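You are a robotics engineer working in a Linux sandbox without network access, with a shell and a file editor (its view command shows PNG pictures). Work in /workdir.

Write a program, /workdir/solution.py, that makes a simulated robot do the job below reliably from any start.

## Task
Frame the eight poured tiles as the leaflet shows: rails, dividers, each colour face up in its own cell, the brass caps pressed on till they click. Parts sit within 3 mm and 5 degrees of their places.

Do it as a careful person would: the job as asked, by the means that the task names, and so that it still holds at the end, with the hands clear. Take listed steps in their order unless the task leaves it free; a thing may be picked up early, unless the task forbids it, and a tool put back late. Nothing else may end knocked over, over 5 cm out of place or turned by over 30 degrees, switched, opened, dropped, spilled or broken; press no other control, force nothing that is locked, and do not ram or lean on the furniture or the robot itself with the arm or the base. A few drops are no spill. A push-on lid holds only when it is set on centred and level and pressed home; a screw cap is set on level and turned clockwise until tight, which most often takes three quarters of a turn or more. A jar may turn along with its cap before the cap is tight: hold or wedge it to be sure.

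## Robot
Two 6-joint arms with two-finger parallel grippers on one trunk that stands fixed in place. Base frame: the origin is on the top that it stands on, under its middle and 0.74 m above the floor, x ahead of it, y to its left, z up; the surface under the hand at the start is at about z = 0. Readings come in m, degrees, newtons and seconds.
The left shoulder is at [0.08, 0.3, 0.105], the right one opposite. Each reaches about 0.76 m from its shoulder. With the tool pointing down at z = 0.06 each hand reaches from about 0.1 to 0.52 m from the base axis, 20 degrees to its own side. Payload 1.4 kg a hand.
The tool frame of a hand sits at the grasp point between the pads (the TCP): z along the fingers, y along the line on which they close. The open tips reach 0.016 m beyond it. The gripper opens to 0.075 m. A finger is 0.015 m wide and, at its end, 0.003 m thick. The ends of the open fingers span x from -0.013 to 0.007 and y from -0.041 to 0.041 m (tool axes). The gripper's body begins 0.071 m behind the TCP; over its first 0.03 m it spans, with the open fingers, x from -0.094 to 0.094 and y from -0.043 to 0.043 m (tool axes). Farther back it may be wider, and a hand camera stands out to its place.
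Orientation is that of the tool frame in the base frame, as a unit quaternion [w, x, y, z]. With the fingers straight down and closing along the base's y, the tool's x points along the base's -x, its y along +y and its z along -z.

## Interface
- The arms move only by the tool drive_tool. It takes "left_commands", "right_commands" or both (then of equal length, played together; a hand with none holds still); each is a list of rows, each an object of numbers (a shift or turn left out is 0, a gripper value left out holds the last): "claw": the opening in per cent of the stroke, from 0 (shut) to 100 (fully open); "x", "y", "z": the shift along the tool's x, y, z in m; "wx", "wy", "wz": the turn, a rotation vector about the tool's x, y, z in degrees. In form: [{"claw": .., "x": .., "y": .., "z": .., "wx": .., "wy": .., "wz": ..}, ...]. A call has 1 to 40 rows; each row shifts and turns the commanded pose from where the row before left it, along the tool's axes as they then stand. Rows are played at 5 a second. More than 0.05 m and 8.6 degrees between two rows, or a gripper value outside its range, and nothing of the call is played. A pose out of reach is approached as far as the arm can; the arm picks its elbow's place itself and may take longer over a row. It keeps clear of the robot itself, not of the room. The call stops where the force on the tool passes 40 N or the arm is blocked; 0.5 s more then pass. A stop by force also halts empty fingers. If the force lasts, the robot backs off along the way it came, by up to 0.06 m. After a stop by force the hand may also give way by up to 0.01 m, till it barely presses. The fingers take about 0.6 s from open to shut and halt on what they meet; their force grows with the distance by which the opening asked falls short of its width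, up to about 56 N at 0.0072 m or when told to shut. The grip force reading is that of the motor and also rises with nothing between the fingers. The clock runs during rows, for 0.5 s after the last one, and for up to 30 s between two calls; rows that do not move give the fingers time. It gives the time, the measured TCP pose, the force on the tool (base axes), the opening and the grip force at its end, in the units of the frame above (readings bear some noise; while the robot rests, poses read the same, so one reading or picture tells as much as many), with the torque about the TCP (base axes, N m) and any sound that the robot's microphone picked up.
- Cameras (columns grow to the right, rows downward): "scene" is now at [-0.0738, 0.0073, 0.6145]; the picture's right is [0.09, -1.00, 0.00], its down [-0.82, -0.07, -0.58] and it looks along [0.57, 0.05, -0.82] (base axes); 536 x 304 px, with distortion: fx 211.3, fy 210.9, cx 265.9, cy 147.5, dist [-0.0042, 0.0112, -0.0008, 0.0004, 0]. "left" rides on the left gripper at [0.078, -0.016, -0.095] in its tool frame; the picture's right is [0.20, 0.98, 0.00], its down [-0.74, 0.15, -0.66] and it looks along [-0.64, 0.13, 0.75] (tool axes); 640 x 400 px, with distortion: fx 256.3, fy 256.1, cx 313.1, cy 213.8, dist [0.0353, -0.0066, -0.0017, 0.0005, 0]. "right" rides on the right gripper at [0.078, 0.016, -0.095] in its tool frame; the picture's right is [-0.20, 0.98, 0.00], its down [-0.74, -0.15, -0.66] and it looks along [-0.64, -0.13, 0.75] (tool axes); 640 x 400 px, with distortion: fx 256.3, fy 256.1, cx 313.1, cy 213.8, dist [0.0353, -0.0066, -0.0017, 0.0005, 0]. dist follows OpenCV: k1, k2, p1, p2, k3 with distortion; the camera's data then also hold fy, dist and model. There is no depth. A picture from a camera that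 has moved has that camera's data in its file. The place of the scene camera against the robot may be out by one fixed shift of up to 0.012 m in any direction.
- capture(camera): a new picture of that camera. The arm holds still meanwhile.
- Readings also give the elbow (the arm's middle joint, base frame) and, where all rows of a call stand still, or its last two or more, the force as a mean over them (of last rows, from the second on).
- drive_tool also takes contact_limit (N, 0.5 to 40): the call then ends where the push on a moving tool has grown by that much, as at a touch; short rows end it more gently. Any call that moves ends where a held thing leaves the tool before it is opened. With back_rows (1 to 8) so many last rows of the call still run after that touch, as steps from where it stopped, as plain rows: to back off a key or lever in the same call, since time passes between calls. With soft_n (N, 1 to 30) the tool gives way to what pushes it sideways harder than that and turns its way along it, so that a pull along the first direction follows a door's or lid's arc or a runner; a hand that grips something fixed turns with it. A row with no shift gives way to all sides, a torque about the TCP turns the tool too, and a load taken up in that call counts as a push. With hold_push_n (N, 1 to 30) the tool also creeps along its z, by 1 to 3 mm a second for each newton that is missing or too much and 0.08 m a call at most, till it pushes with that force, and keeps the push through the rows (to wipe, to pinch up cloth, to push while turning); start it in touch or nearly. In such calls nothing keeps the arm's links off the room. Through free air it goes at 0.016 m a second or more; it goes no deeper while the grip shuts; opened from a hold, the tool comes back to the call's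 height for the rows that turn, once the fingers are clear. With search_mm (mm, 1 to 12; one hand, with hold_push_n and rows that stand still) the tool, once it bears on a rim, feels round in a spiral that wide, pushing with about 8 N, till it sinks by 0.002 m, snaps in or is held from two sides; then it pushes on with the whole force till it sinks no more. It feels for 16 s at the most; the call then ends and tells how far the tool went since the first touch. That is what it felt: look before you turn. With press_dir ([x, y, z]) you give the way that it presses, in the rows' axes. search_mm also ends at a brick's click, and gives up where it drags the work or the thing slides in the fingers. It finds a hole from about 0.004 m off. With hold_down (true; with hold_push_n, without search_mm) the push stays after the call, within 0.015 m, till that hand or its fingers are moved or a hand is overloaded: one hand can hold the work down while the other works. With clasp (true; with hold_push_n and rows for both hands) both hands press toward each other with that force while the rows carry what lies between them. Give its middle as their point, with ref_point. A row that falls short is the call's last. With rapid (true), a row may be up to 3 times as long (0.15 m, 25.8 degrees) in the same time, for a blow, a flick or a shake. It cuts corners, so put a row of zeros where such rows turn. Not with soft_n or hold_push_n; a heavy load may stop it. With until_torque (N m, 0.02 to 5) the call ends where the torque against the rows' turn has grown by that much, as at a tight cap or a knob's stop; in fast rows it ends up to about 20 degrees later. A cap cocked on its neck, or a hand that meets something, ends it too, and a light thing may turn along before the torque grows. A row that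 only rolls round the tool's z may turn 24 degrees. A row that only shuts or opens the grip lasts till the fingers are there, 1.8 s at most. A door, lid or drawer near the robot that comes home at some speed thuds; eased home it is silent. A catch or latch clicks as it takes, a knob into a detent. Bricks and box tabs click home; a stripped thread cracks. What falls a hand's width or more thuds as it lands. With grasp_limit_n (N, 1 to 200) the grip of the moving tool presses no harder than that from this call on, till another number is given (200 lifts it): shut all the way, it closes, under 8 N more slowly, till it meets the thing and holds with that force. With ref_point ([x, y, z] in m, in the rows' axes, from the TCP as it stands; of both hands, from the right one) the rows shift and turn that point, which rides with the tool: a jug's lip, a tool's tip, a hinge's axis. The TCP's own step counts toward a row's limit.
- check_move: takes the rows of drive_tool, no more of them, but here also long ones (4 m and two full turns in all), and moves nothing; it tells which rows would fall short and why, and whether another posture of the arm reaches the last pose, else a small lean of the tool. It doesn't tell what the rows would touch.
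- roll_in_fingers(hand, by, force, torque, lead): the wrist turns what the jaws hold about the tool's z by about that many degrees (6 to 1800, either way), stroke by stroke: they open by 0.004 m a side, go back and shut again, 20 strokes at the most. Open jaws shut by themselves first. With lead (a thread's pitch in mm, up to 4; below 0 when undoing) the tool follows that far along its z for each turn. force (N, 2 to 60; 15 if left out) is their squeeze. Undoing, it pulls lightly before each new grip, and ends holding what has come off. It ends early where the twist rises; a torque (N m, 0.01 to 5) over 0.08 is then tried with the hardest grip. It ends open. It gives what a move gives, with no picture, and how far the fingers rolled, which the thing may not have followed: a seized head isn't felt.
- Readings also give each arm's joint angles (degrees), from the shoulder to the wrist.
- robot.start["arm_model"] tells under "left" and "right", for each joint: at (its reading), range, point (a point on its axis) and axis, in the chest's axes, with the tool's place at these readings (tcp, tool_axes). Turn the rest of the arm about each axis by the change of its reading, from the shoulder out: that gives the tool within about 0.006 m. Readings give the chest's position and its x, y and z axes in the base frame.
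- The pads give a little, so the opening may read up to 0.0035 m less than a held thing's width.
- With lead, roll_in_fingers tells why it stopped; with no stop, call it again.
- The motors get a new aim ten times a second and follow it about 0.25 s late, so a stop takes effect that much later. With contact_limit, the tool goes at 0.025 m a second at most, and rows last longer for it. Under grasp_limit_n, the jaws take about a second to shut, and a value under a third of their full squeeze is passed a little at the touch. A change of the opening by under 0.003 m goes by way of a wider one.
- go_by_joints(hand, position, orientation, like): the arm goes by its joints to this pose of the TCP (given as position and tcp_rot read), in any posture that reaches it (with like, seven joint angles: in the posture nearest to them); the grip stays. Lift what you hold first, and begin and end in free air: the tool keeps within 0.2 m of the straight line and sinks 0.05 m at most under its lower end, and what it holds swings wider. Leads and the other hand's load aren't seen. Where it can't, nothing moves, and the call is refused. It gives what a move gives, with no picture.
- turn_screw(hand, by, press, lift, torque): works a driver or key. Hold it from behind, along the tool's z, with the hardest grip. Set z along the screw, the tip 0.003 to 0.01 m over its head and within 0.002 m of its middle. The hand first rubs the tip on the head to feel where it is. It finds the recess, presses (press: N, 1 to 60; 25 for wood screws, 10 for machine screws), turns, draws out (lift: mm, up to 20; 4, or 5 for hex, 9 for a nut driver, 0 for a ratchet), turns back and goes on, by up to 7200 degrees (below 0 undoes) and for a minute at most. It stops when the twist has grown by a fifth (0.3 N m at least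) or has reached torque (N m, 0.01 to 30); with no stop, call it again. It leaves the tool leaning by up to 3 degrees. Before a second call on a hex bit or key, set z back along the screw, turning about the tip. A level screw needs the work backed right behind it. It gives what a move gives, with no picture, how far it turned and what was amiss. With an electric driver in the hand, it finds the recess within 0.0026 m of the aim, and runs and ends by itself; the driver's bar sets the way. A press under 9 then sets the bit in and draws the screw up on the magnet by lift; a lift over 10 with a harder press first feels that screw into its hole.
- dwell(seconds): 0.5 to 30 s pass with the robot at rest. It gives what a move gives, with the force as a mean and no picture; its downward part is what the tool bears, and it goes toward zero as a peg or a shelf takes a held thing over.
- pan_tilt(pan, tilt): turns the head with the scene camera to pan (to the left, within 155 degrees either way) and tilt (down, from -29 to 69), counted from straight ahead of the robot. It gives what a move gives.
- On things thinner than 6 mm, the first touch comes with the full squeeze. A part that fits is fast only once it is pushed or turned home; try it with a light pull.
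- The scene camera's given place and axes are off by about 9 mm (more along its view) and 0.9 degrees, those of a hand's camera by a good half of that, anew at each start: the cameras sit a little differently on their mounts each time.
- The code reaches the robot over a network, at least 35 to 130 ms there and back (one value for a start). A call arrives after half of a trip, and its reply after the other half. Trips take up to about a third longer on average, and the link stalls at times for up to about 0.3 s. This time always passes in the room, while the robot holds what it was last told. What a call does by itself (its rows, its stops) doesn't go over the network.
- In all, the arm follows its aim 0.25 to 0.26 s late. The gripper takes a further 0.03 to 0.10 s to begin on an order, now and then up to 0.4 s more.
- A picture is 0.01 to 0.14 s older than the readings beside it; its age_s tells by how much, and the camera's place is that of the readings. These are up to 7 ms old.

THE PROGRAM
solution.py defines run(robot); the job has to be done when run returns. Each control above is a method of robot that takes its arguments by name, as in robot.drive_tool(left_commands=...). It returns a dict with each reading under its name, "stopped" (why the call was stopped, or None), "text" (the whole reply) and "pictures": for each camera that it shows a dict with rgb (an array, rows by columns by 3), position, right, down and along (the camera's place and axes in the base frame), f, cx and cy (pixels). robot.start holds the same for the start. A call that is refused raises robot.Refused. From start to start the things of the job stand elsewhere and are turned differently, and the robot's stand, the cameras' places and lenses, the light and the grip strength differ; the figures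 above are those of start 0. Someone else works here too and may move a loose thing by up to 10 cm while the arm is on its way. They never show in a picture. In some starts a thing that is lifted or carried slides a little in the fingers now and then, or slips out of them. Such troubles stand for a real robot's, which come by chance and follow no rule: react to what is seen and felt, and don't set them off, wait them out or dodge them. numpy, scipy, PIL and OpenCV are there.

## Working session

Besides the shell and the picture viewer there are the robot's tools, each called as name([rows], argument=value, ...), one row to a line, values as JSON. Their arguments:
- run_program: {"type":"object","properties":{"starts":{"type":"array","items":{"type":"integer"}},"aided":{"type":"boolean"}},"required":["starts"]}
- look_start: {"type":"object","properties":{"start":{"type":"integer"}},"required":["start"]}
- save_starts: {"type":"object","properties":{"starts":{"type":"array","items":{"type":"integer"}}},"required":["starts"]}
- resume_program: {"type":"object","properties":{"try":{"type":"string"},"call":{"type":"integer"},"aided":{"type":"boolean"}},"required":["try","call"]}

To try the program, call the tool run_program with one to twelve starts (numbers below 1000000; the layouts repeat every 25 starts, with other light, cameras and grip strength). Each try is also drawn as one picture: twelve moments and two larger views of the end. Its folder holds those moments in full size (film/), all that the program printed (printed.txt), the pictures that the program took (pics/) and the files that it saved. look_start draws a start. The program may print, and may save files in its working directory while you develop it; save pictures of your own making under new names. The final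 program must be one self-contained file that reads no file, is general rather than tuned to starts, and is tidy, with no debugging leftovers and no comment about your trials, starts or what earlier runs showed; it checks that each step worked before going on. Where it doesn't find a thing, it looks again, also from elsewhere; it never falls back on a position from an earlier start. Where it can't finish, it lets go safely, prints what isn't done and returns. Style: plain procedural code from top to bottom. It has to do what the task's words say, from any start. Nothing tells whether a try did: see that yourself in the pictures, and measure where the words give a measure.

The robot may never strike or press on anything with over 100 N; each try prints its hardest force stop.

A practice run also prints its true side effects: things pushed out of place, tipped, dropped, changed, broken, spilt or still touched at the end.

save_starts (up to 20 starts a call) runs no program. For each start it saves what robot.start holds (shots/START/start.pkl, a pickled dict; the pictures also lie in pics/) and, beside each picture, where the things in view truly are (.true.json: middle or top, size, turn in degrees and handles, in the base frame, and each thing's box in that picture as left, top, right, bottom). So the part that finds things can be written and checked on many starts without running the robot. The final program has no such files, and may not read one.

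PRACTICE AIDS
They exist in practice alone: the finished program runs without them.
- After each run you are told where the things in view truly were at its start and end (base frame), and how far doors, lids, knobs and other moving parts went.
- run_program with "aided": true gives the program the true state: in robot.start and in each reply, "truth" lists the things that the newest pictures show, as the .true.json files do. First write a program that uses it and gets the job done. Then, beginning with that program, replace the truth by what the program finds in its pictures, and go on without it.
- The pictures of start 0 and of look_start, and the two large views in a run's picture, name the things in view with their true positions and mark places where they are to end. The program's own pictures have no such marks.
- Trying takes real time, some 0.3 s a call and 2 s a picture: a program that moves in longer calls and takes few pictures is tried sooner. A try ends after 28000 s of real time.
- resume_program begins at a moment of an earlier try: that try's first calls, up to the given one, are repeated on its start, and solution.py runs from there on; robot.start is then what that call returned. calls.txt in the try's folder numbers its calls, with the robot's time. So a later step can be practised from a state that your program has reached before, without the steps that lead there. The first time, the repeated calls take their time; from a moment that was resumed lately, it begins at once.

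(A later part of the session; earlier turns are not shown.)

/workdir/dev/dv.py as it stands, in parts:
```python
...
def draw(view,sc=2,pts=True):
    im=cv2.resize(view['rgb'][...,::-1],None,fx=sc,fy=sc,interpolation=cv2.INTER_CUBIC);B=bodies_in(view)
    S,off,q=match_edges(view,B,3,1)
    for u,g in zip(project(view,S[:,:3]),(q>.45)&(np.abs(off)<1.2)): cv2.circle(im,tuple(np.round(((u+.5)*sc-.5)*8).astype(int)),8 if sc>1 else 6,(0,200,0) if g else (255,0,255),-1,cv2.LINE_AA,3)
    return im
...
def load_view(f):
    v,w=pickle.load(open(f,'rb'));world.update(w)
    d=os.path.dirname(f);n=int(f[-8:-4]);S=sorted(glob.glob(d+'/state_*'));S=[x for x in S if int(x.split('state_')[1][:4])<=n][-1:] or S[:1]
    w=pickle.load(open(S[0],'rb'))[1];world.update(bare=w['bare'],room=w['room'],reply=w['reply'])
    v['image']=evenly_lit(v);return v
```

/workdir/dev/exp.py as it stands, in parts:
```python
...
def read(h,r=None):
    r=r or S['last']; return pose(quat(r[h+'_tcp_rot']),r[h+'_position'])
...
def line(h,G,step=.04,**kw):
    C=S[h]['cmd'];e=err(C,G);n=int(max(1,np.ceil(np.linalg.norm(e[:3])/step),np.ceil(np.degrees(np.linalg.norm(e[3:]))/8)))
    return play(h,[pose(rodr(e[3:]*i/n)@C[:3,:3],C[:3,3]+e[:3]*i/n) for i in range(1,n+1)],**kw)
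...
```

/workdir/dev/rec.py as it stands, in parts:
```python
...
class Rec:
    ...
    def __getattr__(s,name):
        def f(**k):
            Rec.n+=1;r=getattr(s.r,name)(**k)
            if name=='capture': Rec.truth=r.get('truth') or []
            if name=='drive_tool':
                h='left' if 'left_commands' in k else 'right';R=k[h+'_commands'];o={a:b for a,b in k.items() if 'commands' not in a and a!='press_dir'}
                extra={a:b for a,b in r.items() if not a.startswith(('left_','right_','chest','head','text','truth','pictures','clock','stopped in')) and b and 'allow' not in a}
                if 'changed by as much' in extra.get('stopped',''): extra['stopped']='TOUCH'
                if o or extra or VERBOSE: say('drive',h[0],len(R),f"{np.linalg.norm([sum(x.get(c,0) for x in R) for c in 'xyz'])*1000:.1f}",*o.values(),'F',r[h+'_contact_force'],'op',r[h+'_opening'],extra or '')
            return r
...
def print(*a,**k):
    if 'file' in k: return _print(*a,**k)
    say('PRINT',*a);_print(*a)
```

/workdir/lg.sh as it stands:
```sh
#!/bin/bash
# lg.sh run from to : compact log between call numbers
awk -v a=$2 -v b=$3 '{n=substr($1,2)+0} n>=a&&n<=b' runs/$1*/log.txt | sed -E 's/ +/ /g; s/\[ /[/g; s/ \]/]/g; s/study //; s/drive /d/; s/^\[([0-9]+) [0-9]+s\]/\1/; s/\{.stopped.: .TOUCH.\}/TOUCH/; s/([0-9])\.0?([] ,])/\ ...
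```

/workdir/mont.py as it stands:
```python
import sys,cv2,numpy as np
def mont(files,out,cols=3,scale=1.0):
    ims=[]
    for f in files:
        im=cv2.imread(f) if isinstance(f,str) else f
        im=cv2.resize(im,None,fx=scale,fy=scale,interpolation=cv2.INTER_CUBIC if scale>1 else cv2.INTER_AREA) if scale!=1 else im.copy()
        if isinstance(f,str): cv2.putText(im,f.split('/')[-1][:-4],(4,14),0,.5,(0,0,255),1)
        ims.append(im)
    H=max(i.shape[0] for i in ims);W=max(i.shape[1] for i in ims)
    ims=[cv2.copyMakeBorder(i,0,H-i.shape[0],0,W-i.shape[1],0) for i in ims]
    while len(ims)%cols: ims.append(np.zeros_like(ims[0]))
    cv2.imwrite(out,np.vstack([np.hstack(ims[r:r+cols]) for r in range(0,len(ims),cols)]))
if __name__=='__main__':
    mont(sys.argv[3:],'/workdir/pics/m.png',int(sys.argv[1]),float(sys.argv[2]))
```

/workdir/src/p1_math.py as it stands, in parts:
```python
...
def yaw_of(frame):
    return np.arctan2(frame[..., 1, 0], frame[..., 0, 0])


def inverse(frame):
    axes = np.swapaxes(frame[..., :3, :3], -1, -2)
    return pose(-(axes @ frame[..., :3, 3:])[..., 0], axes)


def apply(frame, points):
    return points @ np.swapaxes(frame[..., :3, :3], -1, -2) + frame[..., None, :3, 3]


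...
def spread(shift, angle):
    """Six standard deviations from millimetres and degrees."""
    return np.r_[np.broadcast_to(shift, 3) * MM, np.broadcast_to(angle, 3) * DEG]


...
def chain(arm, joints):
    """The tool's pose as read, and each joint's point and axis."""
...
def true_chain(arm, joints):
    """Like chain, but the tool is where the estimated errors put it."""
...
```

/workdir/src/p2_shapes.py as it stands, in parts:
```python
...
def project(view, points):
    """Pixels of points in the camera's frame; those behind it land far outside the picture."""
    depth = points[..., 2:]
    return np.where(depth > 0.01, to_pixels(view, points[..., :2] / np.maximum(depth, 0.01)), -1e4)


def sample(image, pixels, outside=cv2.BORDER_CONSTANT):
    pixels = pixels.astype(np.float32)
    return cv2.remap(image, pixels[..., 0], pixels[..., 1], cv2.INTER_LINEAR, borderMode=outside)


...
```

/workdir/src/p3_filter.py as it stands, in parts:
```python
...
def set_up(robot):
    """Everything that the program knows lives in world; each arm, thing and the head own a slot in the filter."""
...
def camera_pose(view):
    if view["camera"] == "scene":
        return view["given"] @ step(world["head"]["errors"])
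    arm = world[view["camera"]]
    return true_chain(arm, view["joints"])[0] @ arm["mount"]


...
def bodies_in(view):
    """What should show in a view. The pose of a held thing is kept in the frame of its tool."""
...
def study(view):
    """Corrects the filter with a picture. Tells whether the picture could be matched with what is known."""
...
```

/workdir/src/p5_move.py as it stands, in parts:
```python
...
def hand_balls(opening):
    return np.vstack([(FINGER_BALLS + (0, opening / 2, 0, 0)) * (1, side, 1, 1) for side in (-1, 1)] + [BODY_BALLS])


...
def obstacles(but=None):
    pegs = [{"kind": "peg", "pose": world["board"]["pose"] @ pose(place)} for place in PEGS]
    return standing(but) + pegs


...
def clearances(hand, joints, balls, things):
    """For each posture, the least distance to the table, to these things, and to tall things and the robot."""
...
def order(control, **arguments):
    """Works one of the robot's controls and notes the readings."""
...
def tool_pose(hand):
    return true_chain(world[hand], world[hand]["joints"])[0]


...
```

```bash
cd /workdir; ./lg.sh 013 76 82 260; sed -n '77,83p' runs/013_start100/calls.txt | cut -c1-200; ./lg.sh 013 109 147; ls runs/013_start100/film; export OPENBLAS_NUM_THREADS=1; cat > t3.py <<'E'
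exec(open('dev/dv.py').read())
for f in sorted(glob.glob('runs/013_start100/state_00[78]*')):
    n,w=pickle.load(open(f,'rb'));world.update(w);print(f)
    for h in HANDS: print(h,world[h]['joints']/DEG,tool_pose(h)[:3,3],world['reply'][h+'_contact_force'])
    print(true_chain(world['left'],world['left']['joints'])[1])
    print([x.round(3) for x in clearances('left',world['left']['joints'][None],hand_balls(.044),obstacles())])
E
python3 t3.py
```

```text
76 r 0.94 cam 1.8 
76 SITS True 240 0.98 0.97 [-0.3 -0.5 0.1 0 -0 0.1] true z 19 t0
76 === BRING short rail [0 133]
76 plan short rail [302 -169] l c0.3 p15 
79 dl 39 1609.4 F [-5.4, 2.5, -0.2] op 0.0442 {'stopped': 'stopped in row 32 (left hand): the force on the tool passed its limit at 40 N (the readings are from after the stop); the commanded pose is now the measured one', 'stops so far': '1, the hardest at 40 
79 PRINT the left arm stopped: stopped in row 32 (left hand): the force on the tool passed its limit at 40 N (the readings are from after the stop); the commanded pose is now the measured one
79 === BRING short rail [0 133]
79 plan short rail [302 -169] l c0.3 p15 
80 dl 2 0 F [-21.9, 12, -14.8] op 0.0442 {'stops so far': '1, the hardest at 40 N'}
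81 dl 9 370.9 F [-20.1, 12.9, -13.7] op 0.0442 {'stopped': 'stopped in row 3 (left hand): the force on the tool passed its limit at 40 N (the readings are from after the stop); the commanded pose is now the measured one', 'stops so far': '2, the hardest at 40 
81 PRINT the left arm stopped: stopped in row 3 (left hand): the force on the tool passed its limit at 40 N (the readings are from after the stop); the commanded pose is now the measured one
81 === BRING short rail [0 -133]
81 plan short rail [302 -169] r c0.3 p15 
82 dr 2 0 F [0.1, 1.4, -0.8] op 0.0446 {'stops so far': '2, the hardest at 40 N'}
77 126.2 s drive_tool
78 132.9 s drive_tool
79 140.3 s drive_tool
80 142.6 s drive_tool
81 143.7 s drive_tool
82 145.7 s drive_tool
83 152.9 s drive_tool
109 r 0.92 cam 0.9 
109 SITS True 86 0.97 0.94 [-0.5 0.1 -0 0 -0 0.1] true z 19 t0
109 === BRING cap [69 133]
109 plan cap [524 -251] r c0.8 p30 
110 dr 2 0 F [0.7, 0.3, 1.5] op 0.0376 {'stops so far': '2, the hardest at 40 N'}
111 dr 19 250.7 F [-5.7, -1.7, -1.1] op 0.0376 {'stops so far': '2, the hardest at 40 N'}
112 r 0.96 cam 0.9 
113 dr 2 0 F [1.5, -0.2, 0.9] op 0.0268 {'stops so far': '2, the hardest at 40 N'}
114 dr 2 38 F [1.9, -0.1, 1] op 0.0268 {'stops so far': '2, the hardest at 40 N'}
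115 r 0.97 cam 0.9 
116 dr 1 1.3 F [-3.6, -1, -1.3] op 0.0268 {'stops so far': '2, the hardest at 40 N'}
117 dr 1 12.6 8 F [0.2, -0.1, 1.6] op 0.0268 {'stops so far': '2, the hardest at 40 N'}
118 dr 1 1.3 6 F [-5.7, -1.2, 0] op 0.0268 {'stops so far': '2, the hardest at 40 N'}
119 dr 1 1.7 6 F [-4.9, -0.9, 0.9] op 0.0268 {'stopped': 'TOUCH', 'stops so far': '2, the hardest at 40 N'}
120 dr 2 0 F [0.5, 0.3, -0.1] op 0.0147 {'stops so far': '2, the hardest at 40 N'}
120 pinch [0.1 -1.1 14.5] op [0.0442, 0.0147]
121 dr 2 35 F [-1.2, -0.7, -1.4] op 0.0147 {'stops so far': '2, the hardest at 40 N'}
122 r 0.95 cam 0.3 held 7:1.00 slid [-0.2 -0.1 -0] 
122 PRINT the cap is not seen in the fingers
123 dr 2 0 F [-1.1, -0.2, -0.8] op 0.0268 {'stops so far': '2, the hardest at 40 N'}
124 dr 3 40 F [-4.1, -3.6, -0.5] op 0.0268 {'stops so far': '2, the hardest at 40 N'}
124 === BRING cap [69 133]
124 plan cap [510 -157] r c0.8 p30 
125 dr 2 0 F [0.8, -0.1, 0.3] op 0.0377 {'stops so far': '2, the hardest at 40 N'}
126 dr 3 101.1 F [-5.4, -3.1, -1.4] op 0.0377 {'stops so far': '2, the hardest at 40 N'}
127 r 0.95 cam 0.4 
127 r 0.95 cam 0.1 
128 dr 2 0 F [2.4, 1.5, 0.9] op 0.0268 {'stops so far': '2, the hardest at 40 N'}
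129 dr 2 33.5 F [2, 2.2, -0.1] op 0.0268 {'stops so far': '2, the hardest at 40 N'}
130 r 0.94 cam 0.5 
131 dr 1 1.8 F [-3.3, -0.9, -1.4] op 0.0268 {'stops so far': '2, the hardest at 40 N'}
132 dr 1 1.3 F [2.9, 1.4, 0.9] op 0.0268 {'stops so far': '2, the hardest at 40 N'}
133 dr 2 13.7 8 F [-3.9, -2, -0.6] op 0.0268 {'stops so far': '2, the hardest at 40 N'}
134 dr 1 3 6 F [0.1, 0.1, 0.7] op 0.0268 {'stops so far': '2, the hardest at 40 N'}
135 dr 2 0 F [0.4, 0.8, 0.4] op 0.0147 {'stops so far': '2, the hardest at 40 N'}
135 pinch [0.4 0.6 14.9] op [0.0442, 0.0147]
136 dr 2 35 F [-3.9, -1.7, -1.6] op 0.0147 {'stops so far': '2, the hardest at 40 N'}
137 r 0.94 cam 1.1 held 8:1.00 slid [-0.2 -0.1 -0] 
138 dr 17 317.9 F [1.9, 4.9, 0.6] op 0.0147 {'stops so far': '2, the hardest at 40 N'}
139 r 0.94 cam 2.2 held 8:1.00 slid [-0 -0 -0] off [-0.4 -0.9 24.2 1.1 -1.2 -0.3] 
139 PRINT the right arm can't reach that far
140 dr 2 0 F [2, 3.5, -0.3] op 0.0267 {'stops so far': '2, the hardest at 40 N'}
141 dr 3 40.6 F [-1.6, -3.3, -1.7] op 0.0267 {'stops so far': '2, the hardest at 40 N'}
141 === BRING cap [69 -133]
141 plan cap [525 -252] r c0.2 p15 
142 dr 2 0 F [-1.3, -2.5, -0.4] op 0.0379 {'stops so far': '2, the hardest at 40 N'}
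143 dr 14 421.1 F [-3.7, 0.1, -1.6] op 0.0379 {'stops so far': '2, the hardest at 40 N'}
144 r 0.95 cam 1 
145 dr 2 0 F [2, -0.1, 0.7] op 0.0267 {'stops so far': '2, the hardest at 40 N'}
146 dr 2 38.2 F [4.8, 0.6, 0.9] op 0.0267 {'stops so far': '2, the hardest at 40 N'}
147 r 0.93 cam 0.7 ['cap:20:0.40']
147 PRINT the cap is not between the fingers
00_0s.png
01_42s.png
02_92s.png
03_133s.png
04_217s.png
05_302s.png
06_471s.png
07_667s.png
08_850s.png
09_994s.png
10_1176s.png
11_1374s.png
runs/013_start100/state_0076_bring.pkl
left [-143.57   14.59   50.13   80.32   90.79    0.53] [-0.21  0.53  0.28] [-0.9, 0.1, -0.1]
right [ 45.18 -21.31 138.27  10.97  81.18  25.32] [ 0.28 -0.03  0.11] [1.6, 0.7, 0.5]
[[ 0.09  0.31  0.07]
 [ 0.08  0.32  0.11]
 [ 0.01  0.36  0.36]
 [-0.15  0.48  0.51]
 [-0.2   0.53  0.47]
 [-0.19  0.52  0.42]]
[array([0.26]), array([0.95]), array([0.06])]
runs/013_start100/state_0079_bring.pkl
left [27.14 55.47 18.59 76.27 97.95 50.53] [0.56 0.05 0.14] [-5.4, 2.5, -0.2]
right [-145.06   14.82   50.94   79.41   90.23   -0.03] [-0.25 -0.51  0.28] [1.6, 2.0, -3.0]
[[0.09 0.31 0.07]
 [0.11 0.3  0.11]
 [0.3  0.19 0.26]
 [0.5  0.08 0.38]
 [0.56 0.05 0.33]
 [0.54 0.07 0.28]]
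[array([0.12]), array([0.95]), array([0.04])]
runs/013_start100/state_0081_bring.pkl
left [31.55 56.7  25.91 73.16 97.83 51.6 ] [0.54 0.01 0.1 ] [-20.1, 12.9, -13.7]
right [-145.06   14.85   50.89   79.42   90.23   -0.03] [-0.25 -0.51  0.28] [0.7, 0.4, 0.3]
[[0.09 0.31 0.07]
 [0.11 0.3  0.11]
 [0.29 0.17 0.25]
 [0.49 0.04 0.34]
 [0.55 0.01 0.28]
 [0.53 0.03 0.23]]
[array([0.08]), array([0.95]), array([0.04])]
```

View /workdir/runs/013_start100/film.png

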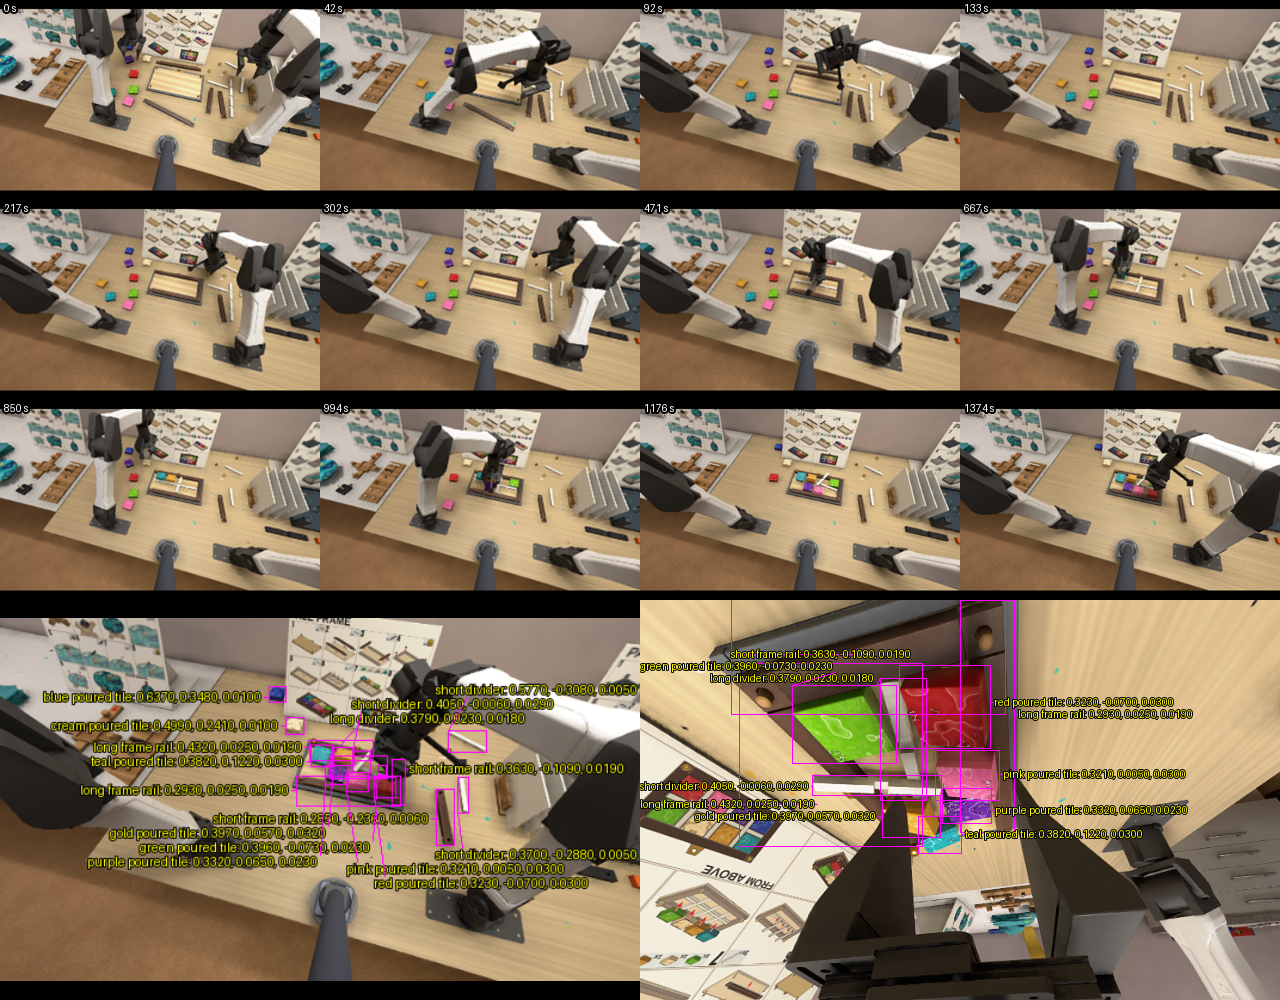

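```bash
cd /workdir; export OPENBLAS_NUM_THREADS=1; cat > t3.py <<'E'
exec(open('dev/dv.py').read())
fs=sorted(glob.glob('runs/013_start100/view_0*'))
ims=[]
for f in fs[:60]:
    v,w=pickle.load(open(f,'rb'));world.update(w);C=camera_pose(v)
    p=project(v,apply(inverse(C),np.array([[.6,.04,.15],[.55,.04,0]])))
    if v['camera']!='scene' and 20<p[0,1]<380 and 50<p[0,0]<590: print(f[-8:-4],C[:3,3],p.round().ravel())
print(world['nest']['pose'][:3,3],yaw_of(world['nest']['pose'])/DEG)
v=load_view(fs[1]);print(fs[1],v['camera'])
cv2.imwrite('pics/m.png',cv2.resize(v['rgb'][0:140,170:360,::-1],None,fx=4,fy=4,interpolation=cv2.INTER_CUBIC))
E
python3 t3.py
```

```text
0013 [0.25 0.11 0.26] [401. 272. 384. 163.]
0015 [0.38 0.15 0.21] [241. 323. 250. 166.]
0021 [ 0.26 -0.07  0.26] [230. 269. 250. 163.]
0025 [ 0.35 -0.12  0.2 ] [381. 302. 378. 161.]
0049 [ 0.3  -0.08  0.14] [265. 270. 268. 136.]
0076 [ 0.16 -0.1   0.12] [294. 277. 257. 193.]
0109 [ 0.22 -0.23  0.12] [223. 215. 281. 141.]
0139 [0.32 0.11 0.11] [124. 372. 126. 177.]
[0.37 0.03 0.01] -0.9262397799249228
runs/013_start100/view_0011.pkl scene
```

```bash
cd /workdir; export OPENBLAS_NUM_THREADS=1; cat > t3.py <<'E'
exec(open('dev/dv.py').read())
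ims=[]
for n in (11,13,21,109):
    v=load_view(f'runs/013_start100/view_{n:04d}.pkl');study(v);C=camera_pose(v);N=world['nest']['pose']
    # unwrap on planes leaning back from the foot line
    row=[]
    for lean in (8,14,20):
        s,y=np.meshgrid(np.arange(.34,-.06,-.0015),np.arange(.25,-.25,-.0015),indexing='ij')
        P=apply(N,np.stack([.18+np.maximum(s,0)*np.sin(lean*DEG)+np.minimum(s,0),y,np.maximum(s,0)*np.cos(lean*DEG)-.0057],-1))
        row.append(sample(v['rgb'][...,::-1].copy(),project(v,apply(inverse(C),P))))
    ims+=row
mont(ims,'pics/m.png',3,1)
E
python3 t3.py
```

```text
(no output)
```

View /workdir/pics/m.png

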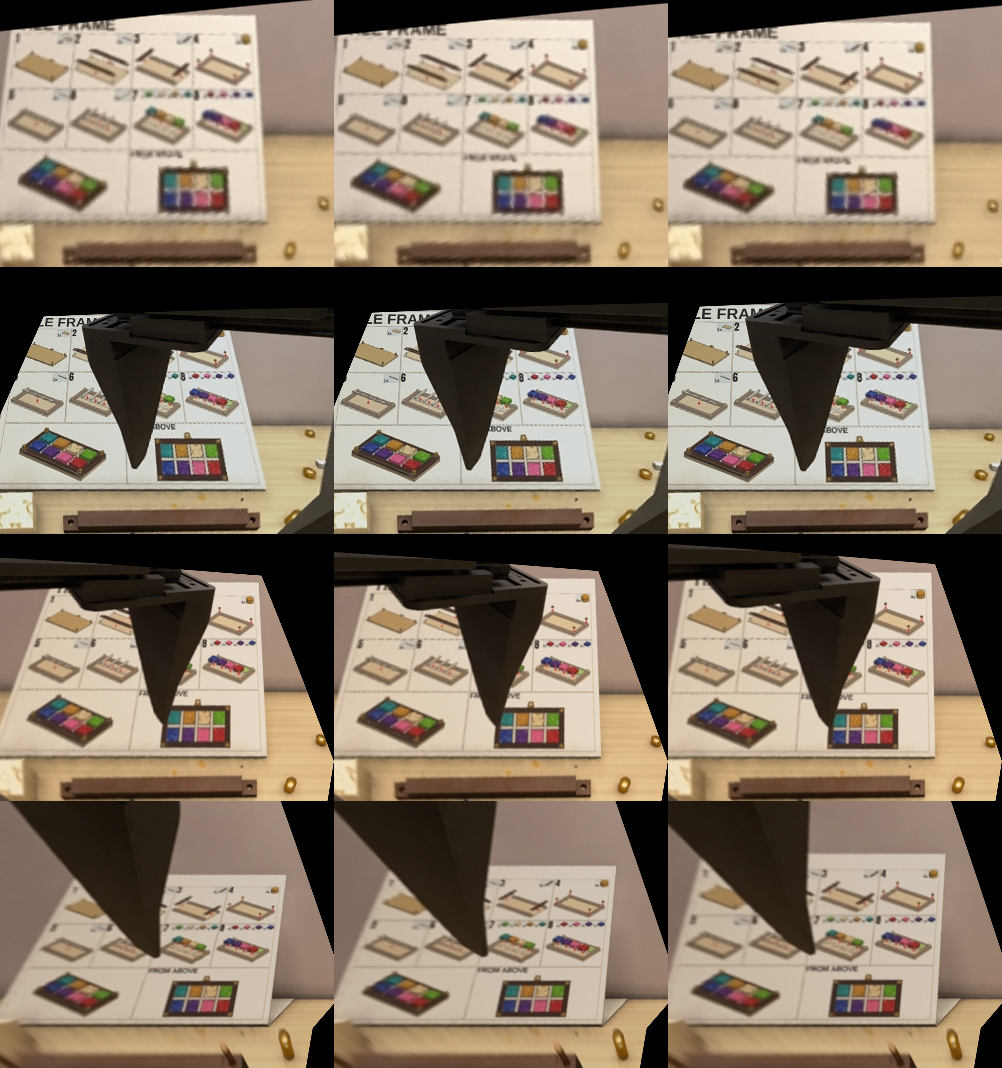

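```bash
cd /workdir; export OPENBLAS_NUM_THREADS=1; cat > crop.py <<'E'
exec(open('dev/dv.py').read())
# crop.py run kind half scale cols n n n : crops around the nearest thing of that kind (after study)
run,kind,half,sc,cols=sys.argv[1],sys.argv[2],int(sys.argv[3]),int(sys.argv[4]),int(sys.argv[5]);ims=[]
for n in sys.argv[6:]:
    raw=n.endswith('r');pre=n.endswith('p');n=int(n.rstrip('rp'))
    v=load_view(glob.glob(f'runs/{run}*/view_{n:04d}.pkl')[0])
    if not pre: study(v)
    B=[b for b in bodies_in(v) if b[2] and (b[2]['kind']==kind or kind=='tile' and b[2]['kind'] in TILES)]
    b=min(B,key=lambda b:np.linalg.norm(b[1][:3,3]-(0,0,.1))-(b[2]['state'] in HANDS));u=project(v,b[1][:3,3]).astype(int)
    im=cv2.resize(v['rgb'][...,::-1],None,fx=sc,fy=sc,interpolation=cv2.INTER_CUBIC) if raw else draw(v,sc)
    im=cv2.copyMakeBorder(im,*[half*sc]*4,0);ims.append(im[u[1]*sc:(u[1]+2*half)*sc,u[0]*sc:(u[0]+2*half)*sc].copy())
    cv2.putText(ims[-1],f"{n} {b[2].get('samples')}:{b[2].get('agreement',0):.2f}",(3,15),0,.5,(255,255,255))
mont(ims,'pics/m.png',cols,1)
E
python3 crop.py 013 cap 30 5 4 112 115 122 139 130 147 186 193
```

```text
(no output)
```

View /workdir/pics/m.png

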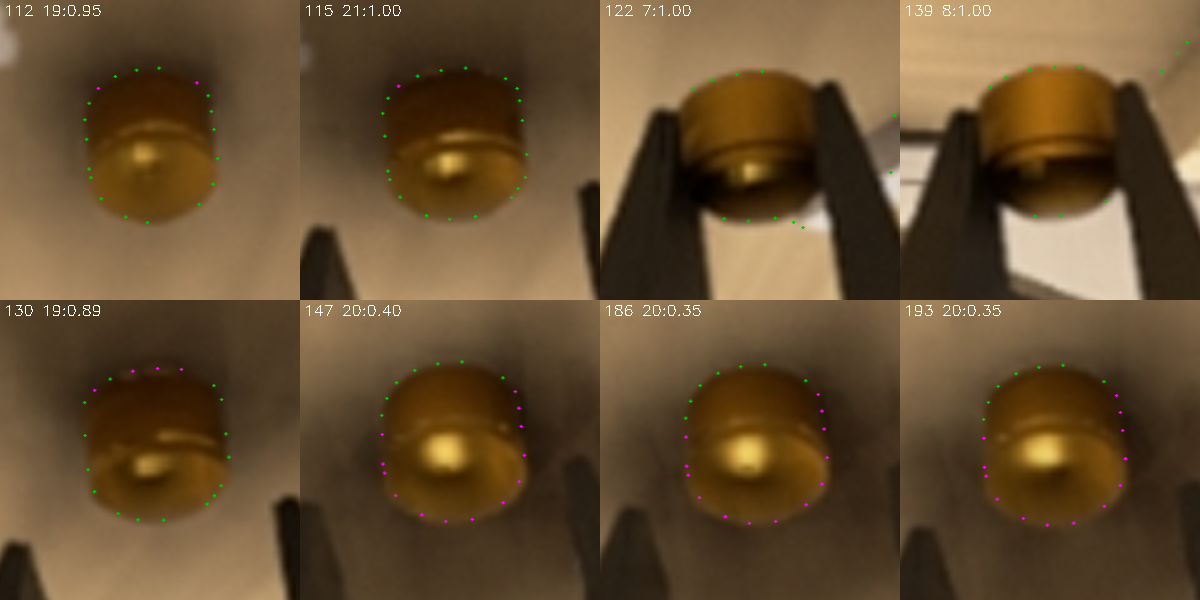

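```bash
cd /workdir; export OPENBLAS_NUM_THREADS=1; sed -i "s/'stopped in')) and b/'stopped in','stops so')) and b/" dev/rec.py; sed -i -E "s/, 'stops so far': '[^']*'//; s/ \{'stops so far': '[^']*'\}//" runs/013_start100/log.txt; ./lg.sh 013 215 263 250 | grep -v "^[0-9]* d[lr] [0-9]* [0-9.]* F"; grep -n "BRING teal\|BRING gold\|BRING purple\|BRING green\|BRING cream\|not seen in" runs/013_start100/log.txt | cut -d: -f2- | tail -22 | cut -c1-60
```

```text
216 r 0.97 cam 1 held 121:0.75 slid [-0 -0 -0.1] off [0.2 -1 23.2 0.1 0.1 -0.1] true z 42 t0 
218 r 0.98 cam 0.1 held 121:0.77 slid [-0 -0 -0] off [-0.4 -0.7 18.3 0.1 0.2 -0.1] true z 37 t0 
219 dr 2 19.2 8 F [-1.3, -2, -0.1] op 0.0106 TOUCH
220 r 0.98 cam 0.4 held 111:0.82 slid [-0.1 1.2 1.5] off [0.3 0.5 6 -1.4 -0 -0.2] true z 24 t3 
221 dr 5 0 8 3 F [1.9, 1.2, 2.5] op 0.0106 {'stopped': 'stopped in row 5 (right hand): it sank and bears again, or is held from two sides; the commanded pose is now the measured one', 'the right tool went since the first touch': [0.0017, -0.0001, -0.
222 r 0.98 cam 0.9 held 70:0.93 slid [0.1 -0.1 -0.2] off [1.4 0.6 -0.5 0.5 -0.1 0.2] true z 18 t0 
227 r 0.93 cam 0.7 
227 SITS True 220 0.94 0.89 [1.2 -0.3 0.1 0 -0 -0.1] true z 18 t0
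227 === BRING short divider [0 64]
227 plan short divider [418 -209] r c0.5 p5 
230 r 0.96 cam 0.7 
233 r 0.94 cam 0.7 
235 dr 1 10.3 8 F [1.9, 1.5, 0.4] op 0.0228
236 pinch [-29.4 0.3 17.3] op [0.0442, 0.0108]
238 r 0.94 cam 0.5 held 39:0.69 slid [-1.2 -0.2 0.2] 
240 r 0.87 cam 1.3 held 38:0.74 slid [-0.3 -0.2 -0.2] off [0.4 1 36 0.3 -0.2 0.4] true z 55 t0 
242 r 0.85 cam 0.7 held 38:0.76 slid [-0.1 -0.2 -0.2] off [-1.1 -1.1 19.8 -0.3 0.1 -0] true z 39 t1 
244 r 0.85 cam 0.4 held 37:0.76 slid [-0.1 -0.2 -0.2] off [0.5 0.8 18.9 -0.1 -0.4 -0] true z 38 t0 
246 r 0.84 cam 0.5 held 38:0.84 slid [0.2 0.2 0.3] off [-0.1 -0.7 11.6 -0 0.3 -0.2] true z 31 t1 
248 r 0.84 cam 1.4 held 38:0.79 slid [-0.1 -0.1 -0.1] off [1 0 17.2 0.1 -0.2 0] true z 37 t1 
250 r 0.84 cam 0.2 held 38:0.79 slid [-0 -0.1 -0.1] off [0.5 -0.8 14.1 -0.1 -0.1 0] true z 33 t1 
252 r 0.85 cam 0.6 held 37:0.78 slid [-0.1 -0.1 -0.2] off [0.8 1.1 19.2 0.3 -0.3 -0] true z 38 t1 
254 r 0.84 cam 0.4 held 38:0.82 slid [0.2 0.2 0.4] off [-1.2 -1.1 12.6 -0.4 0.6 -0.1] true z 32 t1 
255 dr 2 13.9 8 F [-0.4, -1.5, 0.2] op 0.0108 TOUCH
256 r 0.84 cam 0.2 held 30:0.87 slid [0.1 -0 0.1] off [-0.5 -0.2 3.5 0.2 0.1 -0.1] true z 23 t1 
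257 dr 5 0 8 3 F [-3.9, -4.7, 6.2] op 0.0108 {'the right tool went since the first touch': [-0.0002, -0.0002, -0.0026]}
258 r 0.85 cam 1.5 held 28:0.75 slid [0.5 -0.1 -0.3] off [-1.2 0.2 -0.6 0.6 0.7 0.2] true z 22 t4 
263 r 0.90 cam 0.7 ['short divider:74:0.38']
263 SITS False 74 0.38 0.27 [0.1 0.7 0.1 -0 -0 0.2] true z 22 t4
263 PRINT the short divider does not sit right
263 === BRING short divider [0 64]
263 plan short divider [375 93] r c0.6 p15 
[392 612s] PRINT the short divider is not seen in the finger
[394 615s] === BRING teal [32. 96.]
[475 795s] === BRING teal [32. 96.]
[477 797s] === BRING teal [32. 96.]
[488 811s] PRINT the teal is not seen in the fingers
[490 814s] === BRING gold [32. 32.]
[506 834s] PRINT the gold is not seen in the fingers
[508 837s] === BRING gold [32. 32.]
[510 838s] === BRING gold [32. 32.]
[513 843s] === BRING cream [ 32. -32.]
[524 856s] PRINT the cream is not seen in the fingers
[526 860s] === BRING cream [ 32. -32.]
[528 861s] === BRING cream [ 32. -32.]
[543 878s] PRINT the cream is not seen in the fingers
[545 881s] === BRING green [ 32. -96.]
[560 901s] PRINT the green is not seen in the fingers
[562 904s] === BRING green [ 32. -96.]
[565 918s] === BRING green [ 32. -96.]
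[597 968s] === BRING purple [-32.  32.]
[714 1160s] PRINT the pink is not seen in the fingers
[769 1337s] PRINT the red is not seen in the fingers
[786 1371s] PRINT the red is not seen in the fingers
```

```bash
cd /workdir; cat > solution.py <<'E'
exec(open('/workdir/dev/dv.py').read())
def run(robot):
    set_up(robot);rng=np.random.default_rng(1);L=[]
    C={h:chain(world[h],world[h]['joints'])[0] for h in HANDS};Q={h:world[h]['joints'].copy() for h in HANDS}
    def go(dq,n=1,still=0,**o):
        k={}
        for h in HANDS:
            F=chain(world[h],Q[h]+np.linspace(0,1,n+1)[:,None]*dq)[0];Q[h]=Q[h]+dq
            k[h+'_commands']=[dict(zip(("x","y","z","wx","wy","wz"),r.tolist())) for r in gap(np.eye(4),inverse(F[:-1])@F[1:])/(1,1,1,DEG,DEG,DEG)]+[{}]*still
        r=order('drive_tool',**k,**o)
        L.append(dict(n=n,still=still,dq=dq,stop=r['stopped'],t=r['clock'],**{h:(Q[h].copy(),world[h]['joints'].copy(),r[h+'_contact_force']) for h in HANDS}))
    go(np.radians([0,-8,15,-8,0,0]),4)
    go(np.zeros(6),1,5)
    for s in (.1,.1,.1,.1,.1,.1,.1,.1,-.1,-.1,-.1,-.1,-.1,-.1,-.1,-.1,-.1,-.1,.2,.2,.2,.2,0,0,-1,1,-1,1,-3,3): go(np.ones(6)*s*DEG)
    for n,st in ((1,0),(3,0),(1,4)):
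        for i in range(20): go(rng.normal(size=6)*DEG*rng.choice([.15,.4,1]),n,st)
    pickle.dump(L,open('L.pkl','wb'));print(world['left']['range']/DEG)
E
```

```text
(no output)
```

run_program(starts=[100])

```text
start 100: the program crashed; ended at 28 s after 31 calls; force stops 0; side effects: none; picture: runs/014_start100/film.png
truly, at the start (base frame, m): long frame rail middle [0.497, 0.035, 0.006], turned -89.0 degrees; short frame rail middle [0.295, -0.173, 0.006], turned -3.0 degrees; long frame rail middle [0.17, 0.032, 0.006], turned 75.0 degrees; short frame rail middle [0.285, -0.236, 0.006], turned 9.0 degrees; long divider middle [0.343, -0.285, 0.005], turned 0.0 degrees; short divider middle [0.411, -0.212, 0.005], turned -99.0 degrees; short divider middle [0.577, -0.308, 0.005], turned 64.0 degrees; short divider middle [0.442, -0.348, 0.005], turned -9.0 degrees; teal poured tile middle [0.199, 0.361, 0.01], turned 114.0 degrees; gold poured tile middle [0.272, 0.451, 0.01], turned 80.0 degrees; cream poured tile middle [0.499, 0.243, 0.01], turned 92.0 degrees; green poured tile middle [0.251, 0.245, 0.01], turned -167.0 degrees; blue poured tile middle [0.581, 0.399, 0.01], turned -179.0 degrees; purple poured tile middle [0.464, 0.356, 0.01], turned 129.0 degrees; pink poured tile middle [0.175, 0.246, 0.01], turned -6.0 degrees; red poured tile middle [0.358, 0.282, 0.01], turned -170.0 degrees
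truly, at the end (base frame, m): long frame rail middle [0.497, 0.035, 0.006], turned -89.0 degrees; short frame rail middle [0.295, -0.173, 0.006], turned -3.0 degrees; long frame rail middle [0.17, 0.032, 0.006], turned 75.0 degrees; short frame rail middle [0.285, -0.236, 0.006], turned 9.0 degrees; long divider middle [0.343, -0.285, 0.005], turned 0.0 degrees; short divider middle [0.411, -0.212, 0.005], turned -99.0 degrees; short divider middle [0.577, -0.308, 0.005], turned 64.0 degrees; short divider middle [0.442, -0.348, 0.005], turned -9.0 degrees; teal poured tile middle [0.199, 0.361, 0.01], turned 114.0 degrees; gold poured tile middle [0.272, 0.451, 0.01], turned 80.0 degrees; cream poured tile middle [0.499, 0.243, 0.01], turned 92.0 degrees; green poured tile middle [0.251, 0.245, 0.01], turned -167.0 degrees; blue poured tile middle [0.581, 0.399, 0.01], turned -179.0 degrees; purple poured tile middle [0.464, 0.356, 0.01], turned 129.0 degrees; pink poured tile middle [0.175, 0.246, 0.01], turned -6.0 degrees; red poured tile middle [0.358, 0.282, 0.01], turned -170.0 degrees
Traceback (most recent call last):
  File "solution.py", line 14, in run
    for s in (.1,.1,.1,.1,.1,.1,.1,.1,-.1,-.1,-.1,-.1,-.1,-.1,-.1,-.1,-.1,-.1,.2,.2,.2,.2,0,0,-1,1,-1,1,-3,3): go(np.ones(6)*s*DEG)
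                                                                                                               ~~^^^^^^^^^^^^^^^^^^
  File "solution.py", line 10, in go
    r=order('drive_tool',**k,**o)
  File "/workdir/src/p5_move.py", line 73, in order
    reply = getattr(world["robot"], control)(**arguments)
Refused: row 1 steps farther than a row can; nothing moved
```

```bash
cd /workdir; sed -i 's/,-3,3): go/,-2,2): go/' solution.py; sed -i 's/rng.normal(size=6)\*DEG/np.clip(rng.normal(size=6),-2,2)*DEG/' solution.py
```

```text
(no output)
```

run_program(starts=[100], aided=true)

```text
start 100: the program ran to its end; ended at 105 s after 92 calls; force stops 0; side effects: none; picture: runs/015_start100/film.png
truly, at the start (base frame, m): long frame rail middle [0.497, 0.035, 0.006], turned -89.0 degrees; short frame rail middle [0.295, -0.173, 0.006], turned -3.0 degrees; long frame rail middle [0.17, 0.032, 0.006], turned 75.0 degrees; short frame rail middle [0.285, -0.236, 0.006], turned 9.0 degrees; long divider middle [0.343, -0.285, 0.005], turned 0.0 degrees; short divider middle [0.411, -0.212, 0.005], turned -99.0 degrees; short divider middle [0.577, -0.308, 0.005], turned 64.0 degrees; short divider middle [0.442, -0.348, 0.005], turned -9.0 degrees; teal poured tile middle [0.199, 0.361, 0.01], turned 114.0 degrees; gold poured tile middle [0.272, 0.451, 0.01], turned 80.0 degrees; cream poured tile middle [0.499, 0.243, 0.01], turned 92.0 degrees; green poured tile middle [0.251, 0.245, 0.01], turned -167.0 degrees; blue poured tile middle [0.581, 0.399, 0.01], turned -179.0 degrees; purple poured tile middle [0.464, 0.356, 0.01], turned 129.0 degrees; pink poured tile middle [0.175, 0.246, 0.01], turned -6.0 degrees; red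 poured tile middle [0.358, 0.282, 0.01], turned -170.0 degrees
truly, at the end (base frame, m): long frame rail middle [0.497, 0.035, 0.006], turned -89.0 degrees; short frame rail middle [0.295, -0.173, 0.006], turned -3.0 degrees; long frame rail middle [0.17, 0.032, 0.006], turned 75.0 degrees; short frame rail middle [0.285, -0.236, 0.006], turned 9.0 degrees; long divider middle [0.343, -0.285, 0.005], turned 0.0 degrees; short divider middle [0.411, -0.212, 0.005], turned -99.0 degrees; short divider middle [0.577, -0.308, 0.005], turned 64.0 degrees; short divider middle [0.442, -0.348, 0.005], turned -9.0 degrees; teal poured tile middle [0.199, 0.361, 0.01], turned 114.0 degrees; gold poured tile middle [0.272, 0.451, 0.01], turned 80.0 degrees; cream poured tile middle [0.499, 0.243, 0.01], turned 92.0 degrees; green poured tile middle [0.251, 0.245, 0.01], turned -167.0 degrees; blue poured tile middle [0.581, 0.399, 0.01], turned -179.0 degrees; purple poured tile middle [0.464, 0.356, 0.01], turned 129.0 degrees; pink poured tile middle [0.175, 0.246, 0.01], turned -6.0 degrees; red poured tile middle [0.358, 0.282, 0.01], turned -170.0 degrees
[[-148.  173.]
 [ -88.  118.]
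 [   2.  175.]
 [ -88.   88.]
 [   2.  178.]
 [-118.  118.]]
```

```bash
cd /workdir; cat > t3.py <<'E'
import pickle,numpy as np,cv2
np.set_printoptions(precision=2,suppress=True,linewidth=200)
L=pickle.load(open('runs/015_start100/L.pkl','rb'));D=180/np.pi
for h in('left',):
  for i,l in enumerate(L[:32]):
    if i in(3,4,5,7,8,11,13,15,16,18): continue
    print(i,round(l['dq'][0]*D,1),(l[h][0]-l[h][1])*D)
im=np.full((440,1320,3),255,np.uint8)
for r,h in enumerate(('left','right')):
  for j in range(6):
    o=np.array([220*j+110,220*r+110]);cv2.line(im,o-(100,0),o+(100,0),(200,)*3);cv2.line(im,o-(0,100),o+(0,100),(200,)*3)
    for a,b in zip(L[31:],L[32:]):
        x=(b[h][0][j]-a[h][1][j])*D;y=(b[h][1][j]-a[h][1][j])*D
        cv2.circle(im,(o+np.array([x,-y])*50).astype(int),2,(255,0,0) if b['still'] else (0,160,0) if b['n']>1 else (0,0,255),-1)
cv2.imwrite('pics/m.png',im)
E
python3 t3.py
```

```text
0 0.0 [-0.14 -0.27  0.43 -0.46 -0.05  0.01]
1 0.0 [-0.14 -0.27  0.43 -0.46 -0.05  0.01]
2 0.1 [-0.11 -0.11  0.18 -0.07  0.05  0.04]
6 0.1 [ 0.21  0.24 -0.31  0.35  0.23  0.37]
9 0.1 [-0.01  0.06 -0.16  0.13  0.09  0.03]
10 -0.1 [-0.06 -0.08 -0.02 -0.06 -0.02 -0.13]
12 -0.1 [ 0.1   0.1  -0.27  0.23 -0.   -0.09]
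14 -0.1 [ 0.01 -0.17  0.13 -0.05 -0.21 -0.17]
17 -0.1 [ 0.1   0.14 -0.49  0.39  0.06 -0.21]
19 -0.1 [-0.   -0.28  0.4  -0.34 -0.14 -0.19]
20 0.2 [ 0.15 -0.03 -0.01  0.09  0.06 -0.04]
21 0.2 [0.21 0.16 0.03 0.22 0.15 0.02]
22 0.2 [ 0.02  0.1   0.15 -0.03 -0.11  0.06]
23 0.2 [-0.    0.27 -0.18  0.26 -0.02  0.15]
24 0.0 [-0.    0.18 -0.11  0.16 -0.01  0.15]
25 0.0 [-0.    0.18 -0.11  0.16 -0.01  0.15]
26 -1.0 [-0.06 -0.09  0.1  -0.25 -0.1  -0.14]
27 1.0 [0.12 0.25 0.01 0.09 0.1  0.27]
28 -1.0 [ 0.03  0.24 -0.33 -0.03  0.02 -0.05]
29 1.0 [ 0.09  0.06  0.24 -0.18  0.1   0.24]
30 -2.0 [ 0.05  0.1  -0.3  -0.2  -0.08  0.02]
31 2.0 [-0.07  0.49 -0.4   0.37 -0.02  0.2 ]
```

View /workdir/pics/m.png

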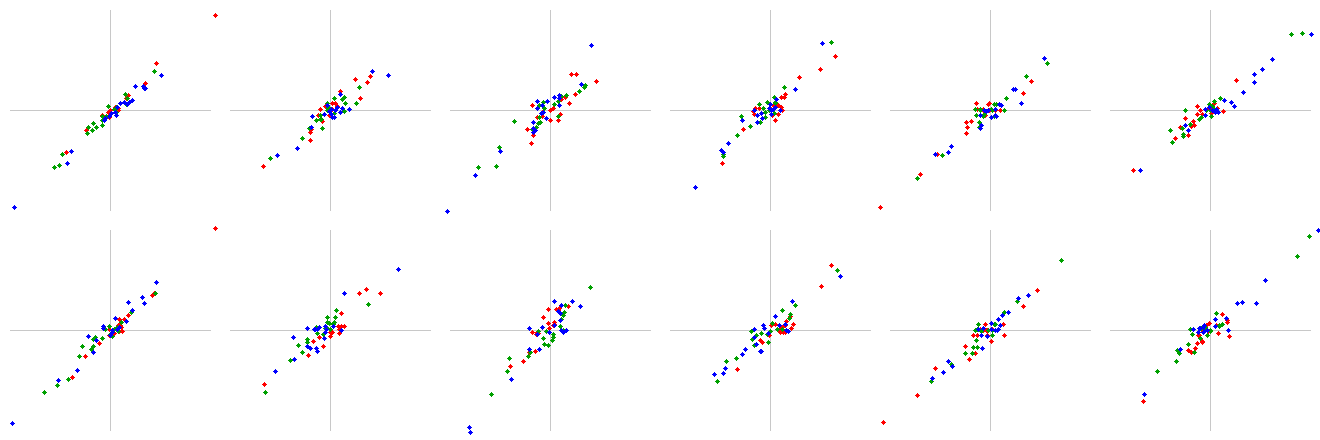

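```bash
cd /workdir; export OPENBLAS_NUM_THREADS=1; cat > t3.py <<'E'
exec(open('dev/dv.py').read())
world.update(pickle.load(open('runs/013_start100/state_0076_bring.pkl','rb'))[1])
L=pickle.load(open('runs/015_start100/L.pkl','rb'))
np.set_printoptions(precision=1)
E={h:np.array([gap(chain(world[h],l[h][0])[0],chain(world[h],l[h][1])[0])/spread(1,1) for l in L]) for h in HANDS}
for i in range(26): print(i,round(L[i]['dq'][0]/DEG,1),E['left'][i,:3],E['right'][i,:3])
np.set_printoptions(precision=2)
for h in HANDS:
    for a in (32,52,72): e=E[h][a:a+20];print(h,e.mean(0),e.std(0),[round(np.corrcoef(e[1:,k],e[:-1,k])[0,1],2) for k in range(3)])
E
python3 t3.py
```

```text
0 0.0 [ 0.  -0.6  0.5] [ 0.3 -0.6  0.9]
1 0.0 [ 0.  -0.6  0.5] [ 0.3 -0.7  0.7]
2 0.1 [ 0.5 -0.7  0.2] [-0.5 -0.6  0.5]
3 0.1 [ 0.3  0.4 -0. ] [ 0.4 -0.   0.6]
4 0.1 [-0.3  0.2 -0.2] [-0.  -0.5  0.4]
5 0.1 [-0.1  0.6 -0.3] [ 0.7 -0.6  1.4]
6 0.1 [ 0.1  0.7 -0.2] [ 0.1 -0.2  0.1]
7 0.1 [ 0.4 -0.2 -0.2] [-0.4 -0.5  1.2]
8 0.1 [ 0.3  0.  -0.3] [0.1 0.2 0.5]
9 0.1 [-0.2 -0.3 -0.4] [ 0.5 -0.2  0.5]
10 -0.1 [-0.4 -0.4 -0.4] [-0.5 -0.5 -0.2]
11 -0.1 [-0.2 -0.5 -1.1] [-0.3 -0.4 -0.8]
12 -0.1 [-0.3  0.4 -0.7] [-0.3 -1.1 -0.2]
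13 -0.1 [ 0.1  0.5 -0.5] [-0.9 -0.9 -0.2]
14 -0.1 [ 0.3  0.5 -0.4] [-0.9 -0.6  0.1]
15 -0.1 [-0.4  0.6 -1.2] [-0.9 -0.4 -1. ]
16 -0.1 [ 0.7  0.3 -0.2] [-0.6  0.3 -0.9]
17 -0.1 [-0.6  0.2 -1.4] [-0.5 -0.4 -0.8]
18 -0.1 [0.5 0.1 0.1] [-0.2  0.1 -0.3]
19 -0.1 [0.4 0.2 0.3] [-0.8 -0.1 -0.5]
20 0.2 [ 0.3  0.6 -0.3] [ 0.4 -0.1  0.6]
21 0.2 [1.1 0.7 0.8] [ 0.5 -0.4 -0.2]
22 0.2 [0.6 0.4 1. ] [ 0.4 -0.3  0.1]
23 0.2 [0.3 0.1 0.5] [ 0.1 -0.4 -0.4]
24 0.0 [0.2 0.1 0.4] [ 0.1 -0.4 -0.4]
25 0.0 [0.2 0.1 0.4] [ 0.1 -0.4 -0.4]
left [ 0.44  0.59  0.24  0.07 -0.1   0.15] [0.62 0.45 0.42 0.18 0.16 0.17] [np.float64(0.44), np.float64(0.22), np.float64(-0.13)]
left [-0.5   0.23  0.11 -0.01  0.09  0.1 ] [0.64 0.59 0.57 0.15 0.1  0.18] [np.float64(0.08), np.float64(0.21), np.float64(0.15)]
left [-0.63  0.82  0.07 -0.05  0.05  0.02] [0.52 0.49 0.45 0.15 0.13 0.19] [np.float64(0.43), np.float64(0.34), np.float64(0.41)]
right [ 0.16 -0.66 -0.38 -0.01 -0.09 -0.07] [0.49 0.3  0.65 0.2  0.16 0.14] [np.float64(0.41), np.float64(0.2), np.float64(0.65)]
right [ 0.21 -0.2  -0.47 -0.04  0.1  -0.07] [0.46 0.63 0.48 0.13 0.13 0.18] [np.float64(-0.25), np.float64(0.35), np.float64(0.32)]
right [ 0.2  -0.   -0.67 -0.    0.11 -0.03] [0.56 0.7  0.55 0.13 0.16 0.2 ] [np.float64(0.32), np.float64(0.64), np.float64(0.27)]
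```

```bash
cd /workdir; export OPENBLAS_NUM_THREADS=1; grep " study .* held" runs/013_start100/log.txt | awk '{n=substr($1,2)+0} n>400' | awk '{printf "%s:%s ",substr($1,2),$9}' | cut -c1-900; python3 crop.py 013 tile 90 2 4 405p 488p 506p 524p 560p 543p 714p 769p
```

```text
409:78:0.76 411:78:0.73 413:78:0.72 415:78:0.74 417:57:0.91 419:57:0.96 421:78:0.59 423:78:0.78 425:56:0.96 427:55:0.87 429:77:0.69 431:77:0.65 433:56:0.86 435:57:0.86 437:77:0.68 439:77:0.64 441:77:0.68 443:77:0.62 445:57:0.81 447:53:0.77 449:78:0.62 451:78:0.59 453:79:0.59 455:78:0.55 457:78:0.59 459:56:0.75 461:56:0.79 463:79:0.53 465:79:0.54 467:79:0.56 469:79:0.57 471:55:0.80 473:56:0.71 488:81:0.33 502:78:0.73 504:78:0.42 506:77:0.38 524:81:0.31 543:80:0.06 558:78:0.69 560:78:0.24 576:74:0.51 578:74:0.49 580:74:0.54 582:74:0.41 584:72:0.46 586:46:0.91 610:76:0.75 612:77:0.70 614:76:0.88 616:77:0.61 618:77:0.57 620:77:0.62 622:52:0.73 640:75:0.41 642:75:0.76 644:75:0.89 646:75:0.80 648:75:0.79 650:71:0.77 652:71:0.75 654:72:0.78 656:73:0.81 658:74:0.81 660:71:0.86 662:73:0.79 664:71:0.85 666:71:0.76 668:72:0.61 670:71:0.70 672:71:0.75 674:71:0.73 676:71:0.69 678:71:0.75 680:71:0.72 Traceback (most recent call last):
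  File "/workdir/crop.py", line 6, in <module>
    v=load_view(glob.glob(f'runs/{run}*/view_{n:04d}.pkl')[0])
                ~~~~~~~~~~~~~~~~~~~~~~~~~~~~~~~~~~~~~~~~~~^^^
IndexError: list index out of range
```

```bash
cd /workdir; export OPENBLAS_NUM_THREADS=1; python3 crop.py 013 tile 85 2 4 409 488 506 524 560 543 714 769
```

```text
(no output)
```

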